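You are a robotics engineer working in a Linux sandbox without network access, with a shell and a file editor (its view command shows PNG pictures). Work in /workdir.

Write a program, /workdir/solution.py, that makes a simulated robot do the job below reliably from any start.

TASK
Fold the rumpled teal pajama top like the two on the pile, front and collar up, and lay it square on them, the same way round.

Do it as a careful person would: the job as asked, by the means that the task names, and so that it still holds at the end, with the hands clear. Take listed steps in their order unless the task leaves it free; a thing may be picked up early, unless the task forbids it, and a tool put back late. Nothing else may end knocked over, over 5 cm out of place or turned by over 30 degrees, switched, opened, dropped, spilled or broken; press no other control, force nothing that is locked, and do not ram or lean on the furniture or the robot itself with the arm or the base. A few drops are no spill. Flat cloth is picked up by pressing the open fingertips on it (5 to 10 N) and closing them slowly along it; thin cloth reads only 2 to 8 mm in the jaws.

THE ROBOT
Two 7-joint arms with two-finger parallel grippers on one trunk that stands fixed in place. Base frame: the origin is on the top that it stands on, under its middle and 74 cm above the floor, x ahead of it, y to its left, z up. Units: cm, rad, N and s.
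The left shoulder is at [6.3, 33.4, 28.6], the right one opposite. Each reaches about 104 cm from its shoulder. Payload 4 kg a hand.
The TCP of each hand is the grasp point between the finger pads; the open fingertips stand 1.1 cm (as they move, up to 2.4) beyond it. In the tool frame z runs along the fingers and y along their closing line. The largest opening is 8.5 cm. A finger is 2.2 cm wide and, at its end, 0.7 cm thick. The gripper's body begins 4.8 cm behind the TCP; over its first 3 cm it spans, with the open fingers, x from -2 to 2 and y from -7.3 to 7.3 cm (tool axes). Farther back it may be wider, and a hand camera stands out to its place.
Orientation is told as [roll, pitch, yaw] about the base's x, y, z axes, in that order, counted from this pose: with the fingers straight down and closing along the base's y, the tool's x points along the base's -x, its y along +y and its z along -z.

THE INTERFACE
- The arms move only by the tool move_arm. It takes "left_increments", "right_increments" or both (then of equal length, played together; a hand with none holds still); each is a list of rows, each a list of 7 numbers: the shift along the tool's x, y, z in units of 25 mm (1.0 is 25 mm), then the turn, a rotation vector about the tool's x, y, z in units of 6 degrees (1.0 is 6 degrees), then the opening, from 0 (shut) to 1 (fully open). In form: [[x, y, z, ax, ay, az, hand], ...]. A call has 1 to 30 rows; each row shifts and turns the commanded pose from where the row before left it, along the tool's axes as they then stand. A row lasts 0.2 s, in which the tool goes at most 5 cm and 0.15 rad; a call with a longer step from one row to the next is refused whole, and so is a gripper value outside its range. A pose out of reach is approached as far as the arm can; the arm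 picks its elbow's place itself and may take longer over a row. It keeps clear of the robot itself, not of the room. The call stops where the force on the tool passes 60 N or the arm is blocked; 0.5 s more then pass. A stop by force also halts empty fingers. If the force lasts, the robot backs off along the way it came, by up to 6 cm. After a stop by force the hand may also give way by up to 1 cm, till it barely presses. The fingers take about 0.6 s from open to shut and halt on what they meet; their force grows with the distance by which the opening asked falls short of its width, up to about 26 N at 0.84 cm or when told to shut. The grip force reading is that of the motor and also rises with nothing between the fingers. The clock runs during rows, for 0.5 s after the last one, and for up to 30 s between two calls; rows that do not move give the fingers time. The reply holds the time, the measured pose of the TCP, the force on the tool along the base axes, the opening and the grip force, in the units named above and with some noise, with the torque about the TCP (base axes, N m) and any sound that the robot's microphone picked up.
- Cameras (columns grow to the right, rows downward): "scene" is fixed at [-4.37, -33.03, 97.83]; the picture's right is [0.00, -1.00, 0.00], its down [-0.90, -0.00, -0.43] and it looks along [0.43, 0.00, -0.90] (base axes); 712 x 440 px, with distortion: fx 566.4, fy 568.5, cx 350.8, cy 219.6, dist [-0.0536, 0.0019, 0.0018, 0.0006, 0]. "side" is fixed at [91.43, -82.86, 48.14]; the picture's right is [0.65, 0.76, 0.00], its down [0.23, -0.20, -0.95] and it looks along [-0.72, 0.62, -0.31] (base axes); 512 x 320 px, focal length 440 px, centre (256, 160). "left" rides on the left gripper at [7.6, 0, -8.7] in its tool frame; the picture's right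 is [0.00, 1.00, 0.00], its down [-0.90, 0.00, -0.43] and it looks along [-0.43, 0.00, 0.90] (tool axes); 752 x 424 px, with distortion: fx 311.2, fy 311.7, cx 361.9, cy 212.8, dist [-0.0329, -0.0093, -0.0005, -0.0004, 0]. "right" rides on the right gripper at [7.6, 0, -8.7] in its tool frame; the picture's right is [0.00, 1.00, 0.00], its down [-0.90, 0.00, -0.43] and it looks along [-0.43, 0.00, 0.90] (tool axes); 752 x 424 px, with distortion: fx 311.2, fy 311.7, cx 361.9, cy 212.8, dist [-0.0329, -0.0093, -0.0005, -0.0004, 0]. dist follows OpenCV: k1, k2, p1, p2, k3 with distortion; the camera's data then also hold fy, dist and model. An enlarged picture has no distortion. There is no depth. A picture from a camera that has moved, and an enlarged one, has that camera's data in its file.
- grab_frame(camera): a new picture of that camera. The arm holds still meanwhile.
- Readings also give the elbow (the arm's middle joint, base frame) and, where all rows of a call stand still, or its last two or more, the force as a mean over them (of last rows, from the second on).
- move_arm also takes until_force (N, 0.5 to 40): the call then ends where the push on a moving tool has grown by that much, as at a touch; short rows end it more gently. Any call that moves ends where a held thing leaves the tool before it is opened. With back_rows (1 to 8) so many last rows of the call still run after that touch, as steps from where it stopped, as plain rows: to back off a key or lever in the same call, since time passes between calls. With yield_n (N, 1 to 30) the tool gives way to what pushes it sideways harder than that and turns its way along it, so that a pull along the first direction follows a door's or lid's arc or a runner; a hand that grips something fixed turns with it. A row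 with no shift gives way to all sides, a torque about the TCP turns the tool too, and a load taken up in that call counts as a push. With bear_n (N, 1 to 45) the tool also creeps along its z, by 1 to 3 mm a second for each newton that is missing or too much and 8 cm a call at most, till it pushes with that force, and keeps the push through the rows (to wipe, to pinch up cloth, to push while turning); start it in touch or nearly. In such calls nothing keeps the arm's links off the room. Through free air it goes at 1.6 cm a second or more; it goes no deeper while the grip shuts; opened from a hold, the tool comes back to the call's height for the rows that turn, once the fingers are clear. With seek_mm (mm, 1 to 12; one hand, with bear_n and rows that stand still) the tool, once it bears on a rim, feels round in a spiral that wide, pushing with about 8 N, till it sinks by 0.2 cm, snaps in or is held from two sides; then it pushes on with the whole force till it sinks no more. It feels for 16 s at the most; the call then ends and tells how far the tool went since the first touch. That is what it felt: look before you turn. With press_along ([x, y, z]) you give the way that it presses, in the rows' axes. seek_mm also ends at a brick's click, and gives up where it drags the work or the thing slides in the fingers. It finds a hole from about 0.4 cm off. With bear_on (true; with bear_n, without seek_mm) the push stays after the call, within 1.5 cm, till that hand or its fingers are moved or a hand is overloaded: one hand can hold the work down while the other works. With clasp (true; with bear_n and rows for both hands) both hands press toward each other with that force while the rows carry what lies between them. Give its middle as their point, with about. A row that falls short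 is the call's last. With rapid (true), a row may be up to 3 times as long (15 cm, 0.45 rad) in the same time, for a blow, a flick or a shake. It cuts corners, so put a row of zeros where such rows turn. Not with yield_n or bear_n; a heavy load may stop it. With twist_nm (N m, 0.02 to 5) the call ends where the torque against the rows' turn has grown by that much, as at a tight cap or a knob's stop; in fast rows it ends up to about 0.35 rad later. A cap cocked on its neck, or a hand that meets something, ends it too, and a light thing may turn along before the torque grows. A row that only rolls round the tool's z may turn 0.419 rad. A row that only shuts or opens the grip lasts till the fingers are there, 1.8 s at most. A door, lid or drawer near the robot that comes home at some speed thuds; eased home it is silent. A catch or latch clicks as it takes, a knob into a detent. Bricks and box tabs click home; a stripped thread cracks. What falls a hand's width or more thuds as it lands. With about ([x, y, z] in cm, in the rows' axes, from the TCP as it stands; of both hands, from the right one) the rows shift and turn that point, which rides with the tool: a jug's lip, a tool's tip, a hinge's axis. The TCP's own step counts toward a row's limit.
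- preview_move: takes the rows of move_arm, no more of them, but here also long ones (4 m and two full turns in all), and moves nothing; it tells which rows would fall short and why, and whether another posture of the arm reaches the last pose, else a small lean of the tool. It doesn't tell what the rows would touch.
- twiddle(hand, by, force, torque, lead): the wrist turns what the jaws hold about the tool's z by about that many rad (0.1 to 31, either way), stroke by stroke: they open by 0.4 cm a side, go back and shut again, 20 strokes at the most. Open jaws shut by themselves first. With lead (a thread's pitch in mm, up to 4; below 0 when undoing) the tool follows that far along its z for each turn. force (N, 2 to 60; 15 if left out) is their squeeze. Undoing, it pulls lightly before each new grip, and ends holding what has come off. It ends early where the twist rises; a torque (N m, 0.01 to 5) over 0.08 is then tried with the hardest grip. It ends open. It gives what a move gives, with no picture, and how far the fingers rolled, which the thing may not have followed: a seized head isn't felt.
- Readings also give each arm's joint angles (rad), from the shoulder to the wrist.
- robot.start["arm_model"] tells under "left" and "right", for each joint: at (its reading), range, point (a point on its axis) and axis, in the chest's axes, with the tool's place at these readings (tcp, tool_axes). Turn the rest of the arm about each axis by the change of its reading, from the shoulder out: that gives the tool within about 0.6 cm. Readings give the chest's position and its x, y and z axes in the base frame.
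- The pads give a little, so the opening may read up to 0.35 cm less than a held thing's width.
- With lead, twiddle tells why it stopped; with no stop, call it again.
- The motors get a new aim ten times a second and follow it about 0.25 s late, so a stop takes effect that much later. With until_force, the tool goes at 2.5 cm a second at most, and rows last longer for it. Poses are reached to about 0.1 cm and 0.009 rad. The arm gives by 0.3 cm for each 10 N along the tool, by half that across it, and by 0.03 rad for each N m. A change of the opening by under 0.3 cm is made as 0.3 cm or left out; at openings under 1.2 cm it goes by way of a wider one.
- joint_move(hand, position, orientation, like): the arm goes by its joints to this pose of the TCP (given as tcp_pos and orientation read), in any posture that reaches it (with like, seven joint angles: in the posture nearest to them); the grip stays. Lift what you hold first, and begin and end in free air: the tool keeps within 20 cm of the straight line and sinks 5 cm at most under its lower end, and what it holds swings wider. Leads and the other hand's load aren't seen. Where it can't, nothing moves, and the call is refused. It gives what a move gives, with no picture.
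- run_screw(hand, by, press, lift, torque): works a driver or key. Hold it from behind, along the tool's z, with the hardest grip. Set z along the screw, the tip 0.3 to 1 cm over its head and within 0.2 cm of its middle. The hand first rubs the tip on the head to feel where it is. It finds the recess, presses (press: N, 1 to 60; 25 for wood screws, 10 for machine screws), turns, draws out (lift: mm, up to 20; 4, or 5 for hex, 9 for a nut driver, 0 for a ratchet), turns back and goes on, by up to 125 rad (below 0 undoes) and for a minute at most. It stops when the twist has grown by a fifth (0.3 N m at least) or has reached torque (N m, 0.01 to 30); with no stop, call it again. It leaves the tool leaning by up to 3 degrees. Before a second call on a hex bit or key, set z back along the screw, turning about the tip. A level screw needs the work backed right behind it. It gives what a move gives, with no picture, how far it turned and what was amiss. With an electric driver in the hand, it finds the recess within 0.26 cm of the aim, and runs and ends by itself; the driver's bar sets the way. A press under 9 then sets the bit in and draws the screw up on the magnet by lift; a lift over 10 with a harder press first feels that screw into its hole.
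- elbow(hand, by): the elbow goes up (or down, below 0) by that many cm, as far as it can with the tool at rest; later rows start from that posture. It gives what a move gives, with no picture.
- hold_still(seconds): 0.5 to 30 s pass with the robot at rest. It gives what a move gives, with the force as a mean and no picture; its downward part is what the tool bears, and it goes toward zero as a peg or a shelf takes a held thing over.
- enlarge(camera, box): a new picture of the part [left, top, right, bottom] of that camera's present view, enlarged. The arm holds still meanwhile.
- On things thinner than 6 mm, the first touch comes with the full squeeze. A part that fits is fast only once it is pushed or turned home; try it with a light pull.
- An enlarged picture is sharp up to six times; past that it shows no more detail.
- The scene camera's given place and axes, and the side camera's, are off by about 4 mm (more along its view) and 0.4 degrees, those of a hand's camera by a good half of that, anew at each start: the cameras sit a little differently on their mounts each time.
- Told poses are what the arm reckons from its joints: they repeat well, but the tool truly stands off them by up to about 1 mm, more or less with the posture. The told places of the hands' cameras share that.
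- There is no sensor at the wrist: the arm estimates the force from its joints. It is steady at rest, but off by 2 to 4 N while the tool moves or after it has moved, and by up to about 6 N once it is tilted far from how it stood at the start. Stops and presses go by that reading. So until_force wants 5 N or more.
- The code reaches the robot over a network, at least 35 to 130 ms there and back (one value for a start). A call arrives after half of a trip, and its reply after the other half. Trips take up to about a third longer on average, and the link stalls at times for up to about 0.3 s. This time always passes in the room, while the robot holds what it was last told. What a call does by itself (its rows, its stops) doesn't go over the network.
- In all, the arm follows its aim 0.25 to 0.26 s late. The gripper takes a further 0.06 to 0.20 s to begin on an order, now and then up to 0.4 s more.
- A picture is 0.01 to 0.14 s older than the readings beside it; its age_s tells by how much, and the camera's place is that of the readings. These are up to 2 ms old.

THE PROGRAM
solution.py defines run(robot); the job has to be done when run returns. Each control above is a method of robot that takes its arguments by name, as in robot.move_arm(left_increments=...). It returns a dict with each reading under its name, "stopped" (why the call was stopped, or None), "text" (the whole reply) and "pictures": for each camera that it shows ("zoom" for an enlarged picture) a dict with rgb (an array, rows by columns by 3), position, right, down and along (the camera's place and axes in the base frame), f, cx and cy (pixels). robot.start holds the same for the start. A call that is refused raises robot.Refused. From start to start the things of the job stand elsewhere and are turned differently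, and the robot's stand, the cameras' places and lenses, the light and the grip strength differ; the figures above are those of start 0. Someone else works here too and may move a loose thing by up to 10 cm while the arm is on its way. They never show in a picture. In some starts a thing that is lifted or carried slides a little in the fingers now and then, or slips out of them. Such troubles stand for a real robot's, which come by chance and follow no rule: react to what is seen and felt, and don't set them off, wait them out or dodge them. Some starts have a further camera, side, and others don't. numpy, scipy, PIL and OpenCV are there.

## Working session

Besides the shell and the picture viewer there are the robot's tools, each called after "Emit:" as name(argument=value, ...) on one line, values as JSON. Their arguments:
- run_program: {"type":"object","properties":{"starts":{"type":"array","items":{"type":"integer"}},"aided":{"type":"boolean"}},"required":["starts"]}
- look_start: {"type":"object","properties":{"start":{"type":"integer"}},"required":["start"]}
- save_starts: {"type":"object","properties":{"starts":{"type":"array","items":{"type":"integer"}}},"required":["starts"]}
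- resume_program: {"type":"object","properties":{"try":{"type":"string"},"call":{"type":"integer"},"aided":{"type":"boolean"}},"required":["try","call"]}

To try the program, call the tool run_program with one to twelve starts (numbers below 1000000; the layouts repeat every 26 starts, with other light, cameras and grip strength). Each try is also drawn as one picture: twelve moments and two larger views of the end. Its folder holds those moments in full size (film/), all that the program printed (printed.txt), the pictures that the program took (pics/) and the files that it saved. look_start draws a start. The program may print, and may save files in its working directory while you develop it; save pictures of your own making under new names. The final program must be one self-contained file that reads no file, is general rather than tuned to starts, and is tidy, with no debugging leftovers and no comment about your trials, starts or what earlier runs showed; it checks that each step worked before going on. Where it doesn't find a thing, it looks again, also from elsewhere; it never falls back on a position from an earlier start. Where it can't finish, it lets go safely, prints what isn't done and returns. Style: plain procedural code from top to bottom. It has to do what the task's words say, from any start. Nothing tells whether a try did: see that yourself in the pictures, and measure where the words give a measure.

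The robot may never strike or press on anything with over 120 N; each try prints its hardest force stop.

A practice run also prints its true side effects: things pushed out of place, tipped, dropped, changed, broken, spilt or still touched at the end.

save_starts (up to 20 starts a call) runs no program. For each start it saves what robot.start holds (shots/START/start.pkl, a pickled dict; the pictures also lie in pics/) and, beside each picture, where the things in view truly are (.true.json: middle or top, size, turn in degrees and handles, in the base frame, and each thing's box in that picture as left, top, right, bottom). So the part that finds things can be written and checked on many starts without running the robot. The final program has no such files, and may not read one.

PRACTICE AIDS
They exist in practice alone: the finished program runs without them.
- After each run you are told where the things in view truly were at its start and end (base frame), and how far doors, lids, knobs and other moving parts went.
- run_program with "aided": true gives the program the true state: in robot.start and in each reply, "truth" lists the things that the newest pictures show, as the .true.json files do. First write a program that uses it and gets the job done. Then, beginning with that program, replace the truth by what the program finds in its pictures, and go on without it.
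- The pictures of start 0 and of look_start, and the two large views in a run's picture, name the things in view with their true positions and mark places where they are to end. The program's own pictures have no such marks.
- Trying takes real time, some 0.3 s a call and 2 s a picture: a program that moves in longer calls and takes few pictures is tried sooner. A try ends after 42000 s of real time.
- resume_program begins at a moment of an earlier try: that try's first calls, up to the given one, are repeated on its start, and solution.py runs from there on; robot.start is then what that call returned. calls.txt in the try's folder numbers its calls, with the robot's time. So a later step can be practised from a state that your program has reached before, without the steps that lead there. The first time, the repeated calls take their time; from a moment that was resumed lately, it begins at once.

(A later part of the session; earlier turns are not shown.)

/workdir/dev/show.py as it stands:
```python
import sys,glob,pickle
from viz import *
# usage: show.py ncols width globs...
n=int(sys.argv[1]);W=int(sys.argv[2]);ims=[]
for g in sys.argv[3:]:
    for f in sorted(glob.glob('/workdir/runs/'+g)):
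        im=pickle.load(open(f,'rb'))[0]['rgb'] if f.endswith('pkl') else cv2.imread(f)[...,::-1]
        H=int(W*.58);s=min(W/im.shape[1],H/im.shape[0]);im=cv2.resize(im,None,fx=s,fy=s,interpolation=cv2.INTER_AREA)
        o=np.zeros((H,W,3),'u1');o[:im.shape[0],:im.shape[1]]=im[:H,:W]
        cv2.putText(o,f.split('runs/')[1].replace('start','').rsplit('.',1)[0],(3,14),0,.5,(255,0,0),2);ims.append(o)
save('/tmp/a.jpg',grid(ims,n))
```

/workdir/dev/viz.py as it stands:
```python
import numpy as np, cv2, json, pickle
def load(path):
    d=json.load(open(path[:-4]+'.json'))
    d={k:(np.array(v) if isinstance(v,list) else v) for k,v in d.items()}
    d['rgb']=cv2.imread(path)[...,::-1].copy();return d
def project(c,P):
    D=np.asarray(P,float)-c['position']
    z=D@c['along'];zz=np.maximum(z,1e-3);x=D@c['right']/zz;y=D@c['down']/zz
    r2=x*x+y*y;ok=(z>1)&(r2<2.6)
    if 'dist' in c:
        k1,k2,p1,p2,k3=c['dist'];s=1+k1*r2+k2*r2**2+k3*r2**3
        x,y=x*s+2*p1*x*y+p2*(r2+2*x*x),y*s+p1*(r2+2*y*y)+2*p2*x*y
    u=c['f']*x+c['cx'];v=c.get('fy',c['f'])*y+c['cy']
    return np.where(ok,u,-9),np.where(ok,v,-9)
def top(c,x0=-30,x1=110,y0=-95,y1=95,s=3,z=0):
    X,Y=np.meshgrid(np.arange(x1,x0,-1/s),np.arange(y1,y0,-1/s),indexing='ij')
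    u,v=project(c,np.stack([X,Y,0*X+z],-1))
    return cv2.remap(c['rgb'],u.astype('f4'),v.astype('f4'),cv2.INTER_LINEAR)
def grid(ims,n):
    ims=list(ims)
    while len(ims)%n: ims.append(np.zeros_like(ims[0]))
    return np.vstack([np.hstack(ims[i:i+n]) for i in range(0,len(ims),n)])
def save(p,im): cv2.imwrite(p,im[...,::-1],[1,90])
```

Emit:
run_program(starts=[0,1,2,4,5,6,10,14,15,23,24,25], aided=true)

```text
start 0: the program ran to its end; ended at 40 s after 16 calls; force stops 0; side effects: none; picture: runs/017_start0/film.png
truly, at the start (base frame, cm): teal pajama top middle [30.4, -25.7, 2.2], its own corners (two of the hem, then the upper outer ends) [[31.8, -31.1, 0.3], [29.9, -25.2, 0.2], [37.1, -23.6, 0.1], [18.3, -28.0, 0.2]], the middle of its top edge [27.8, -20.6, 0.2], 22% lying open; folded pajama top middle [57.7, -26.4, 3.1], turned 1.0 degrees; folded pajama top middle [57.6, -25.6, 1.0], turned -1.0 degrees
truly, at the end (base frame, cm): teal pajama top middle [30.4, -25.7, 2.2], its own corners (two of the hem, then the upper outer ends) [[31.8, -31.1, 0.3], [29.9, -25.2, 0.2], [37.1, -23.6, 0.1], [18.3, -28.0, 0.2]], the middle of its top edge [27.8, -20.6, 0.2], 22% lying open; folded pajama top middle [57.7, -26.4, 3.1], turned 1.0 degrees; folded pajama top middle [57.6, -25.6, 1.0], turned -1.0 degrees

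start 1: the program ran to its end; ended at 40 s after 16 calls; force stops 0; side effects: none; picture: runs/017_start1/film.png
truly, at the start (base frame, cm): teal pajama top middle [66.9, -50.0, 2.2], its own corners (two of the hem, then the upper outer ends) [[71.4, -53.3, 0.3], [66.2, -50.0, 0.2], [70.7, -44.1, 0.1], [59.1, -59.6, 0.2]], the middle of its top edge [61.6, -47.8, 0.2], 22% lying open
truly, at the end (base frame, cm): teal pajama top middle [66.9, -50.0, 2.2], its own corners (two of the hem, then the upper outer ends) [[71.4, -53.3, 0.3], [66.2, -50.0, 0.2], [70.7, -44.1, 0.1], [59.1, -59.6, 0.2]], the middle of its top edge [61.6, -47.8, 0.2], 22% lying open; folded pajama top middle [84.2, -30.9, 3.1], turned 46.0 degrees; folded pajama top middle [83.6, -30.4, 1.0], turned 44.0 degrees

start 2: the program ran to its end; ended at 41 s after 16 calls; force stops 0; side effects: none; picture: runs/017_start2/film.png
truly, at the start (base frame, cm): teal pajama top middle [29.5, -18.0, 2.2], its own corners (two of the hem, then the upper outer ends) [[34.8, -19.8, 0.3], [28.8, -18.2, 0.2], [31.4, -11.3, 0.1], [24.8, -29.4, 0.2]], the middle of its top edge [23.8, -17.4, 0.2], 22% lying open; folded pajama top middle [45.3, 1.0, 3.1], turned 46.0 degrees; folded pajama top middle [44.7, 1.4, 1.0], turned 44.0 degrees
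truly, at the end (base frame, cm): teal pajama top middle [29.5, -18.0, 2.2], its own corners (two of the hem, then the upper outer ends) [[34.8, -19.8, 0.3], [28.8, -18.2, 0.2], [31.4, -11.3, 0.1], [24.8, -29.4, 0.2]], the middle of its top edge [23.8, -17.4, 0.2], 22% lying open; folded pajama top middle [45.3, 1.0, 3.1], turned 46.0 degrees; folded pajama top middle [44.7, 1.4, 1.0], turned 44.0 degrees

start 4: the program ran to its end; ended at 42 s after 16 calls; force stops 0; side effects: none; picture: runs/017_start4/film.png
truly, at the start (base frame, cm): teal pajama top middle [46.1, 0.5, 2.2], its own corners (two of the hem, then the upper outer ends) [[50.5, 3.8, 0.3], [45.8, -0.2, 0.2], [41.5, 5.8, 0.1], [52.9, -9.8, 0.2]], the middle of its top edge [42.4, -4.0, 0.2], 22% lying open; folded pajama top middle [56.4, 27.7, 3.1], turned 91.0 degrees; folded pajama top middle [55.6, 27.6, 1.0], turned 89.0 degrees
truly, at the end (base frame, cm): teal pajama top middle [46.1, 0.5, 2.2], its own corners (two of the hem, then the upper outer ends) [[50.5, 3.8, 0.3], [45.8, -0.2, 0.2], [41.5, 5.8, 0.1], [52.9, -9.8, 0.2]], the middle of its top edge [42.4, -4.0, 0.2], 22% lying open; folded pajama top middle [56.4, 27.7, 3.1], turned 91.0 degrees; folded pajama top middle [55.6, 27.6, 1.0], turned 89.0 degrees

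start 5: the program ran to its end; ended at 41 s after 16 calls; force stops 0; side effects: none; picture: runs/017_start5/film.png
truly, at the start (base frame, cm): teal pajama top middle [38.1, -29.4, 2.2], its own corners (two of the hem, then the upper outer ends) [[42.5, -32.8, 0.3], [37.4, -29.3, 0.2], [42.0, -23.6, 0.1], [30.0, -38.7, 0.2]], the middle of its top edge [32.9, -27.0, 0.2], 22% lying open; folded pajama top middle [59.5, -6.1, 3.1], turned 46.0 degrees; folded pajama top middle [58.8, -5.7, 1.0], turned 44.0 degrees
truly, at the end (base frame, cm): teal pajama top middle [38.1, -29.4, 2.2], its own corners (two of the hem, then the upper outer ends) [[42.5, -32.8, 0.3], [37.4, -29.3, 0.2], [42.0, -23.6, 0.1], [30.0, -38.7, 0.2]], the middle of its top edge [32.9, -27.0, 0.2], 22% lying open; folded pajama top middle [59.5, -6.1, 3.1], turned 46.0 degrees; folded pajama top middle [58.8, -5.7, 1.0], turned 44.0 degrees

start 6: the program ran to its end; ended at 60 s after 22 calls; force stops 0; side effects: none; picture: runs/017_start6/film.png
truly, at the start (base frame, cm): teal pajama top middle [20.0, 16.0, 2.2], its own corners (two of the hem, then the upper outer ends) [[16.4, 20.2, 0.3], [20.6, 15.7, 0.2], [14.8, 11.2, 0.1], [29.9, 23.2, 0.2]], the middle of its top edge [24.5, 12.5, 0.2], 22% lying open
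truly, at the end (base frame, cm): teal pajama top middle [20.0, 16.0, 2.2], its own corners (two of the hem, then the upper outer ends) [[16.4, 20.2, 0.3], [20.6, 15.7, 0.2], [14.8, 11.2, 0.1], [29.9, 23.2, 0.2]], the middle of its top edge [24.5, 12.5, 0.2], 22% lying open; folded pajama top middle [-12.7, 21.4, 3.1], turned -179.0 degrees; folded pajama top middle [-12.6, 20.6, 1.0], turned 179.0 degrees

start 10: the program ran to its end; ended at 40 s after 16 calls; force stops 0; side effects: none; picture: runs/017_start10/film.png
truly, at the start (base frame, cm): teal pajama top middle [26.8, -15.5, 2.2], its own corners (two of the hem, then the upper outer ends) [[27.7, -21.0, 0.3], [26.4, -15.0, 0.2], [33.7, -14.1, 0.1], [14.6, -16.6, 0.2]], the middle of its top edge [24.7, -10.2, 0.2], 22% lying open; folded pajama top middle [52.7, -21.4, 3.1], turned 1.0 degrees; folded pajama top middle [52.6, -20.6, 1.0], turned -1.0 degrees
truly, at the end (base frame, cm): teal pajama top middle [26.8, -15.5, 2.2], its own corners (two of the hem, then the upper outer ends) [[27.7, -21.0, 0.3], [26.4, -15.0, 0.2], [33.7, -14.1, 0.1], [14.6, -16.6, 0.2]], the middle of its top edge [24.7, -10.2, 0.2], 22% lying open; folded pajama top middle [52.7, -21.4, 3.1], turned 1.0 degrees; folded pajama top middle [52.6, -20.6, 1.0], turned -1.0 degrees

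start 14: the program ran to its end; ended at 41 s after 16 calls; force stops 0; side effects: none; picture: runs/017_start14/film.png
truly, at the start (base frame, cm): teal pajama top middle [32.1, -13.3, 2.2], its own corners (two of the hem, then the upper outer ends) [[37.5, -14.4, 0.3], [31.4, -13.5, 0.2], [33.1, -6.3, 0.1], [28.9, -25.2, 0.2]], the middle of its top edge [26.3, -13.4, 0.2], 22% lying open; folded pajama top middle [52.4, 1.0, 3.1], turned 46.0 degrees; folded pajama top middle [51.8, 1.4, 1.0], turned 44.0 degrees
truly, at the end (base frame, cm): teal pajama top middle [32.1, -13.3, 2.2], its own corners (two of the hem, then the upper outer ends) [[37.5, -14.4, 0.3], [31.4, -13.5, 0.2], [33.1, -6.3, 0.1], [28.9, -25.2, 0.2]], the middle of its top edge [26.3, -13.4, 0.2], 22% lying open; folded pajama top middle [52.4, 1.0, 3.1], turned 46.0 degrees; folded pajama top middle [51.8, 1.4, 1.0], turned 44.0 degrees

start 15: the program ran to its end; ended at 39 s after 16 calls; force stops 0; side effects: none; picture: runs/017_start15/film.png
truly, at the start (base frame, cm): teal pajama top middle [60.5, 52.9, 2.2], its own corners (two of the hem, then the upper outer ends) [[61.6, 58.3, 0.3], [60.7, 52.2, 0.2], [53.6, 53.9, 0.1], [72.4, 49.6, 0.2]], the middle of its top edge [60.6, 47.1, 0.2], 22% lying open; folded pajama top middle [37.9, 70.1, 3.1], turned 136.0 degrees; folded pajama top middle [37.5, 69.4, 1.0], turned 134.0 degrees
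truly, at the end (base frame, cm): teal pajama top middle [60.5, 52.9, 2.2], its own corners (two of the hem, then the upper outer ends) [[61.6, 58.3, 0.3], [60.7, 52.2, 0.2], [53.6, 53.9, 0.1], [72.4, 49.6, 0.2]], the middle of its top edge [60.6, 47.1, 0.2], 22% lying open; folded pajama top middle [37.9, 70.1, 3.1], turned 136.0 degrees; folded pajama top middle [37.5, 69.4, 1.0], turned 134.0 degrees

start 23: the program ran to its end; ended at 40 s after 16 calls; force stops 0; side effects: none; picture: runs/017_start23/film.png
truly, at the start (base frame, cm): teal pajama top middle [43.5, 2.9, 2.2], its own corners (two of the hem, then the upper outer ends) [[47.9, 6.3, 0.3], [43.2, 2.2, 0.2], [38.9, 8.1, 0.1], [50.5, -7.3, 0.2]], the middle of its top edge [39.9, -1.6, 0.2], 22% lying open; folded pajama top middle [46.4, 27.7, 3.1], turned 91.0 degrees; folded pajama top middle [45.6, 27.6, 1.0], turned 89.0 degrees
truly, at the end (base frame, cm): teal pajama top middle [43.5, 2.9, 2.2], its own corners (two of the hem, then the upper outer ends) [[47.9, 6.3, 0.3], [43.2, 2.2, 0.2], [38.9, 8.1, 0.1], [50.5, -7.3, 0.2]], the middle of its top edge [39.9, -1.6, 0.2], 22% lying open; folded pajama top middle [46.4, 27.7, 3.1], turned 91.0 degrees; folded pajama top middle [45.6, 27.6, 1.0], turned 89.0 degrees

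start 24: the program ran to its end; ended at 40 s after 16 calls; force stops 0; side effects: none; picture: runs/017_start24/film.png
truly, at the start (base frame, cm): teal pajama top middle [23.6, -2.2, 2.2], its own corners (two of the hem, then the upper outer ends) [[28.6, 0.3, 0.3], [23.2, -2.8, 0.2], [20.1, 3.9, 0.1], [28.4, -13.5, 0.2]], the middle of its top edge [19.1, -5.9, 0.2], 22% lying open; folded pajama top middle [26.4, 27.7, 3.1], turned 91.0 degrees; folded pajama top middle [25.6, 27.6, 1.0], turned 89.0 degrees
truly, at the end (base frame, cm): teal pajama top middle [23.6, -2.2, 2.2], its own corners (two of the hem, then the upper outer ends) [[28.6, 0.3, 0.3], [23.2, -2.8, 0.2], [20.1, 3.9, 0.1], [28.4, -13.5, 0.2]], the middle of its top edge [19.1, -5.9, 0.2], 22% lying open; folded pajama top middle [26.4, 27.7, 3.1], turned 91.0 degrees; folded pajama top middle [25.6, 27.6, 1.0], turned 89.0 degrees

start 25: the program ran to its end; ended at 40 s after 16 calls; force stops 0; side effects: none; picture: runs/017_start25/film.png
truly, at the start (base frame, cm): teal pajama top middle [44.4, 25.9, 2.2], its own corners (two of the hem, then the upper outer ends) [[45.3, 31.4, 0.3], [44.7, 25.2, 0.2], [37.5, 26.5, 0.1], [56.5, 23.3, 0.2]], the middle of its top edge [44.9, 20.1, 0.2], 22% lying open; folded pajama top middle [27.3, 45.3, 3.1], turned 136.0 degrees; folded pajama top middle [26.9, 44.7, 1.0], turned 134.0 degrees
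truly, at the end (base frame, cm): teal pajama top middle [44.4, 25.9, 2.2], its own corners (two of the hem, then the upper outer ends) [[45.3, 31.4, 0.3], [44.7, 25.2, 0.2], [37.5, 26.5, 0.1], [56.5, 23.3, 0.2]], the middle of its top edge [44.9, 20.1, 0.2], 22% lying open; folded pajama top middle [27.3, 45.3, 3.1], turned 136.0 degrees; folded pajama top middle [26.9, 44.7, 1.0], turned 134.0 degrees
```

```bash
cd /workdir/dev; grep -h -E "REFUSED|!" ../runs/017_*/log.txt | sort | uniq -c; python show.py 4 400 '017_start6/p*_*' '017_start24/p0[1-7]*' '017_start1/p0[1-7]*'
```

```text
(no output)
```

View /tmp/a.jpg

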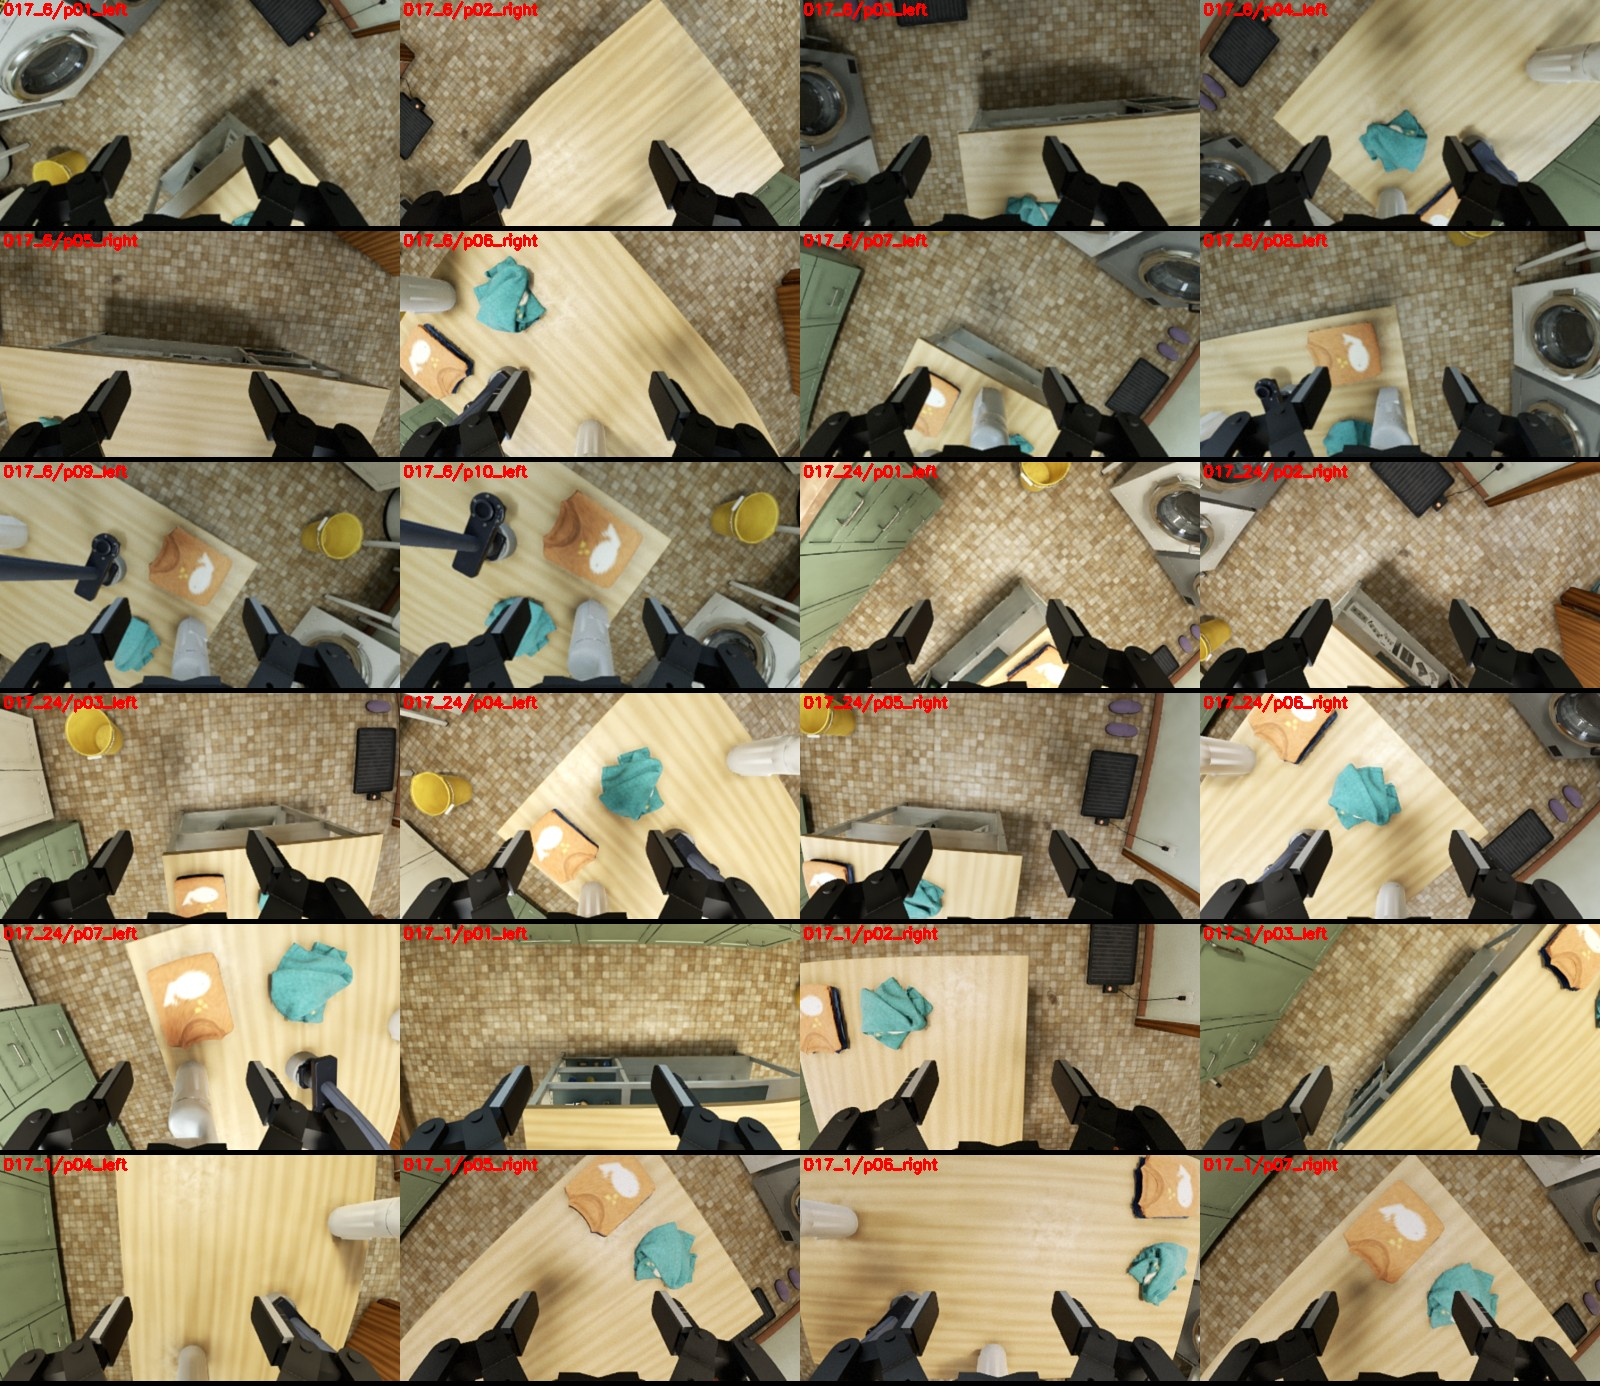

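```bash
cd /workdir/dev; cat > t1.py <<'E'
import glob,pickle
from viz import *
ims=[];ims2=[]
for d in sorted(glob.glob('../runs/017_*')):
    P=pickle.load(open(d+'/pile.pkl','rb'));f=sorted(glob.glob(d+'/p[01]*.pkl'))[-1];c,T=pickle.load(open(f,'rb'))
    a=np.radians(P['yaw']+90);ey=np.array([np.cos(a),np.sin(a)]);ex=np.array([ey[1],-ey[0]]);s=8
    B,A=np.meshgrid(np.arange(16,-16,-1/s),np.arange(-16,16,1/s),indexing='ij')
    X=np.array(P['centre'][:2])+A[...,None]*ex+B[...,None]*ey
    u,v=project(c,np.dstack([X,0*A+3.8]));im=cv2.remap(c['rgb'],u.astype('f4'),v.astype('f4'),1)
    cv2.rectangle(im,(int((16-9.45)*s),int((16-11.45)*s)),(int((16+9.45)*s),int((16+11.45)*s)),(0,0,255),1);ims.append(im)
    L=cv2.GaussianBlur(im.astype('f4')+8,(0,0),1.5);q=np.log(L[...,0]/L[...,1]);w=np.log(L[...,1]/L[...,2])
    ims2.append(np.dstack([np.clip(q*600,0,255),np.clip(q*600,0,255),np.clip(w*400,0,255)]).astype('u1'))
    print(d[-2:],'pile',L[128,70].round(),q[128,70].round(2),w[128,70].round(2),'wood',L[128,235].round(),q[128,235].round(2),w[128,235].round(2),'whale',L[168,120].round())
save('/tmp/a.jpg',grid(ims+ims2,6))
E
python t1.py
```

```text
t0 pile [234. 184. 127.] 0.24 0.37 wood [169. 157. 136.] 0.07 0.15 whale [263. 262. 262.]
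t1 pile [213. 172. 115.] 0.22 0.4 wood [166. 151. 119.] 0.1 0.23 whale [225. 221. 220.]
10 pile [202. 143.  90.] 0.35 0.46 wood [163. 144. 116.] 0.12 0.22 whale [254. 250. 242.]
14 pile [247. 198. 139.] 0.22 0.36 wood [148. 128.  99.] 0.14 0.26 whale [255. 252. 250.]
15 pile [262. 210. 138.] 0.22 0.42 wood [176. 146. 109.] 0.19 0.29 whale [262. 262. 263.]
t2 pile [227. 178. 116.] 0.24 0.43 wood [156. 134. 101.] 0.15 0.29 whale [249. 249. 245.]
23 pile [234. 182. 116.] 0.26 0.45 wood [144. 122.  88.] 0.17 0.33 whale [263. 262. 258.]
24 pile [252. 210. 146.] 0.18 0.36 wood [168. 144. 103.] 0.16 0.33 whale [263. 263. 263.]
25 pile [233. 184. 116.] 0.23 0.46 wood [164. 139.  99.] 0.17 0.33 whale [255. 253. 246.]
t4 pile [230. 185. 130.] 0.22 0.35 wood [163. 145. 114.] 0.12 0.24 whale [255. 255. 256.]
t5 pile [228. 170. 109.] 0.29 0.44 wood [172. 153. 121.] 0.12 0.24 whale [263. 263. 262.]
t6 pile [178. 132.  84.] 0.29 0.46 wood [132. 124.  99.] 0.06 0.23 whale [228. 234. 232.]
```

View /tmp/a.jpg

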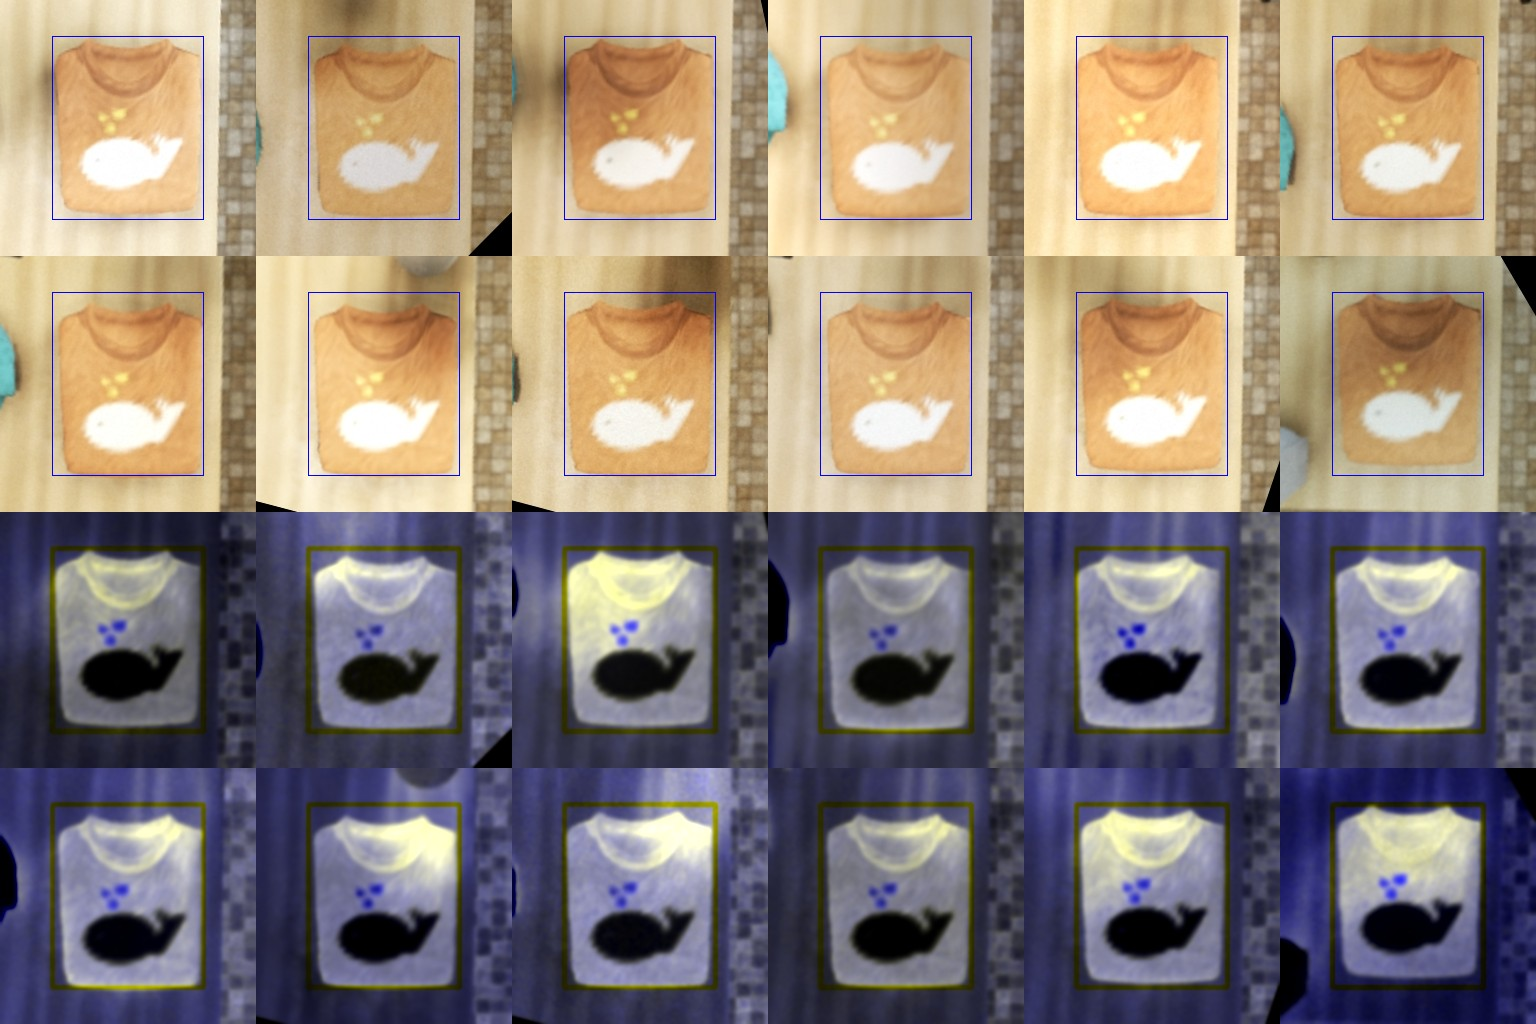

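```bash
cd /workdir; ls; ls dev runs | head -80; cat dev/core.py
```

```text
dev
pics
runs
shots
solution.py
start0
dev:
__pycache__
core.py
dbg.py
exp.py
lay.py
lib.py
lib_old.py
show.py
t1.py
tops.py
viz.py

runs:
003_start0
004_start1
004_start13
004_start3
004_start7
005_start0
005_start1
005_start15
005_start2
005_start24
005_start6
006_start1
006_start11
006_start13
006_start18
006_start21
006_start22
006_start27
006_start29
006_start3
006_start33
006_start7
006_start8
007_start11
008_start11
009_start1
009_start11
009_start13
009_start18
009_start21
009_start22
009_start27
009_start29
009_start3
009_start33
009_start7
009_start8
010_start18
011_start18
012_start18
013_start18
014_start18
015_start18
016_start18
017_start0
017_start1
017_start10
017_start14
017_start15
017_start2
017_start23
017_start24
017_start25
017_start4
017_start5
017_start6
from types import SimpleNamespace

import cv2
import numpy as np
from numpy.linalg import norm
from scipy.spatial.transform import Rotation

HANDS = ("left", "right")
OTHER = {"left": "right", "right": "left"}
SHOULDER = {"left": np.array([6.0, 33.0, 28.6]), "right": np.array([6.0, -33.0, 28.6])}
POST = np.array([5.0, 0.0])
UPPER_ARM, FOREARM, HAND, TIP = 42.1, 31.4, 33.3, 2.33
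DOWN = np.diag([-1.0, 1.0, -1.0])
OPEN = 8.5


def unit(v):
    return np.asarray(v, float) / max(norm(v), 1e-9)


def way(degrees):
    return np.array([np.cos(np.radians(degrees)), np.sin(np.radians(degrees))])


def angle(v):
    return np.degrees(np.arctan2(v[1], v[0]))


def nearest(a, reference, period=180):
    return (a - reference + period / 2) % period - period / 2 + reference


def bearing(hand, p):
    return angle(np.asarray(p[:2]) - SHOULDER[hand][:2])


def tool_axes(pose):
    lean = Rotation.from_rotvec([pose[6], -pose[5], 0], degrees=True)
    return (lean * Rotation.from_euler("z", pose[3], degrees=True)).as_matrix() @ DOWN


def tcp(pose):
    return pose[:3] - TIP * tool_axes(pose)[:, 2]


def read_pose(reply, hand, gap, yaw=None):
    axes = Rotation.from_euler("xyz", reply[hand + "_orientation"]).as_matrix() @ DOWN
    tip = np.array(reply[hand + "_tcp_pos"]) + TIP * axes[:, 2]
    lean = unit(axes[:2, 2]) * np.degrees(np.arccos(np.clip(-axes[2, 2], -1, 1)))
    upright = Rotation.from_rotvec([lean[1], -lean[0], 0], degrees=True).as_matrix().T @ axes @ DOWN
    if yaw is None:
        roll = np.degrees(reply[hand + "_joint angles"][6])
        yaw = bearing(hand, tip) + 180 + (roll if hand == "right" else -roll)
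    return np.array([*tip, nearest(angle(upright[:, 0]), yaw, 360), gap, *lean])


def arm_shape(hand, point, leans):
    """For each lean: how far the arm is past its limits, and points along its links."""
    size = np.radians(norm(leans, axis=1))[:, None]
    axis = np.hstack([np.radians(leans) * np.sinc(size / np.pi), -np.cos(size)])
    wrist = point[:3] - HAND * axis
    arm = wrist - SHOULDER[hand]
    span, out = norm(arm, axis=1), norm(arm[:, :2], axis=1) + 1e-6
    d = np.clip(span, 20, 73)
    rise = np.arctan2(out, arm[:, 2]) - np.arccos((d * d + UPPER_ARM**2 - FOREARM**2) / (2 * d * UPPER_ARM))
    elbow = SHOULDER[hand] + UPPER_ARM * np.column_stack([arm[:, :2] * (np.sin(rise) / out)[:, None], np.cos(rise)])
    bend = np.degrees(np.arccos(np.clip(np.sum((wrist - elbow) * axis, 1) / norm(wrist - elbow, axis=1), -1, 1)))
    links = [elbow + (wrist - elbow) * t for t in (0, 0.33, 0.67, 1)] + [point[:3] - axis * t for t in (23, 13)]
    links = np.stack(links, 1)
    post = norm(links[:, :, :2] - POST, axis=2).min(1)
    own = norm(links[:, 4:, :2] - SHOULDER[hand][:2], axis=2).min(1)
    excess = np.maximum.reduce([27.5 - span, span - 70.5, (bend - 106) / 3, 14 - out, 13 - post, 15 - own, 0 * span])
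    return excess, links


LEANS = np.array([[0, 0]] + [r * way(a) for r in range(5, 70, 5) for a in range(0, 360, 15)], float)


def choose_leans(points, before=None, level=False):
    """Leans that keep the arms within their limits and apart; and what is still amiss, in cm."""
    options, cost, excess, links = {}, {}, {}, {}
    for hand, point in points.items():
        options[hand] = np.outer(np.arange(-60, 61, 3.0), way(point[3])) if level else LEANS
        excess[hand], links[hand] = arm_shape(hand, point, options[hand])
        cost[hand] = np.sum(options[hand] ** 2, 1) / 400 + 5 * excess[hand]
        if before:
            cost[hand] += np.sum((options[hand] - before[hand]) ** 2, 1) / 400
    if len(points) == 1:
        best = np.argmin(cost[hand])
        return {hand: options[hand][best]}, excess[hand][best]
    few = {hand: np.argsort(cost[hand])[:100] for hand in HANDS}
    a, b = (links[hand][few[hand]].reshape(-1, 3) for hand in HANDS)
    apart = np.sqrt(np.maximum(np.sum(a * a, 1)[:, None] + np.sum(b * b, 1) - 2 * a @ b.T, 0))
    crowd = np.maximum(19 - apart.reshape(len(few["left"]), 6, -1, 6).min((1, 3)), 0)
    total = cost["left"][few["left"], None] + cost["right"][few["right"]] + 2 * crowd
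    i, j = np.unravel_index(np.argmin(total), total.shape)
    best = {"left": few["left"][i], "right": few["right"][j]}
    return {h: options[h][best[h]] for h in HANDS}, crowd[i, j] / 2 + sum(excess[h][best[h]] for h in HANDS)


def play(rig, poses, step=4.5, **options):
    """Takes the hands through their lists of poses together. True if they got to the end."""
    count = len(next(iter(poses.values())))
    rows = {hand: [] for hand in poses}
    now = {hand: rig.pose[hand] for hand in poses}
    track = {hand: [] for hand in poses}
    for k in range(count):
        change = [poses[hand][k] - now[hand] for hand in poses]
        turn = 24 if options.get("rapid") else 8
        n = int(max(max(norm(c[:3]) / step + norm(c[5:]) / 90, (abs(c[3]) + norm(c[5:])) / turn) for c in change)) + 1
        for hand in poses:
            for pose in np.linspace(now[hand], poses[hand][k], n + 1)[1:]:
                axes = tool_axes(now[hand])
                shift = axes.T @ (tcp(pose) - tcp(now[hand])) / 2.5
                spin = Rotation.from_matrix(axes.T @ tool_axes(pose)).as_rotvec(degrees=True) / 6
                rows[hand].append([*shift.tolist(), *spin.tolist(), float(np.clip(pose[4] / OPEN, 0, 1))])
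                track[hand].append(pose)
                now[hand] = pose
    for first in range(0, len(rows[hand]), 30):
        rig.reply = rig.robot.move_arm(**{h + "_increments": rows[h][first:first + 30] for h in poses}, **options)
        aim = {h: track[h][first:first + 30][-1] for h in poses}
        real = {h: read_pose(rig.reply, h, aim[h][4], aim[h][3]) for h in poses}
        short = rig.reply["stopped"] or "out of reach" in rig.reply["text"] or any(norm(real[h][:3] - aim[h][:3]) > 2 for h in poses)
        rig.pose.update(real if short else aim)
        if short:
            return False
    return True


def glide(rig, paths, **options):
    """Moves along lists of points [x, y, z, yaw, gap], with the leans that the arms need."""
    now = {hand: rig.pose[hand] for hand in paths}
    poses = {hand: [] for hand in paths}
    for k in range(len(next(iter(paths.values())))):
        start = {hand: now[hand][:5] for hand in paths}
        n = int(max(norm(paths[hand][k][:3] - start[hand][:3]) for hand in paths) / 13) + 1
        for i in range(1, n + 1):
            points = {hand: start[hand] + (paths[hand][k] - start[hand]) * i / n for hand in paths}
            leans, _ = choose_leans(points, {hand: now[hand][5:] for hand in paths})
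            for hand in paths:
                now[hand] = np.array([*points[hand], *leans[hand]])
                poses[hand].append(now[hand])
    return play(rig, poses, **options)


def shifted(pose, shift=(0, 0), rise=0.0, gap=None):
    return pose + [shift[0], shift[1], rise, 0, 0 if gap is None else gap - pose[4], 0, 0]


def finger_yaw(hand, p, inward, turn=0):
    """The yaw that closes the fingers along `inward` and leaves the wrist room for a later turn."""
    return nearest(angle(inward) + 90, bearing(hand, p) + 180 - turn / 2)


CAMERA_AT, CAMERA_TILT = np.array([7.6, 0.0, -8.7 - TIP]), 25.5


def view_pose(hand, target, height):
    """The pose from which the hand's camera has the target clear of the fingers, from as nearly above as it can."""
    out = way(bearing(hand, target))
    best = None
    for slant in np.arange(-24, 56, 2.0):
        pose = np.array([0, 0, 0, angle(out) + 180, OPEN, *(out * (slant - 11 + CAMERA_TILT))])
        pose[:3] = [*(target - out * height * np.tan(np.radians(slant))), height] - tool_axes(pose) @ CAMERA_AT
        cost = abs(slant) + 20 * arm_shape(hand, pose, pose[None, 5:])[0][0]
        if best is None or cost < best[0]:
            best = cost, pose
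    return best[1]


def swing(rig, hand, pose):
    """Takes an empty hand to a pose by its joints, which also brings the elbow back up."""
    side = 1 if hand == "right" else -1
    turn = bearing(hand, pose)
    like = [side * np.radians(turn), 0.3, 0, 1.5, 0, 1.0, side * np.radians(nearest(pose[3] - turn - 180, 0, 360))]
    orientation = Rotation.from_matrix(tool_axes(pose) @ DOWN).as_euler("xyz")
    try:
        rig.reply = rig.robot.joint_move(hand=hand, position=tcp(pose).tolist(), orientation=orientation.tolist(), like=[float(q) for q in like])
        rig.pose[hand] = np.array([*pose[:3], nearest(pose[3], turn + 180, 360), rig.pose[hand][4], *pose[5:]])
    except rig.robot.Refused:
        play(rig, {hand: [pose]})
```

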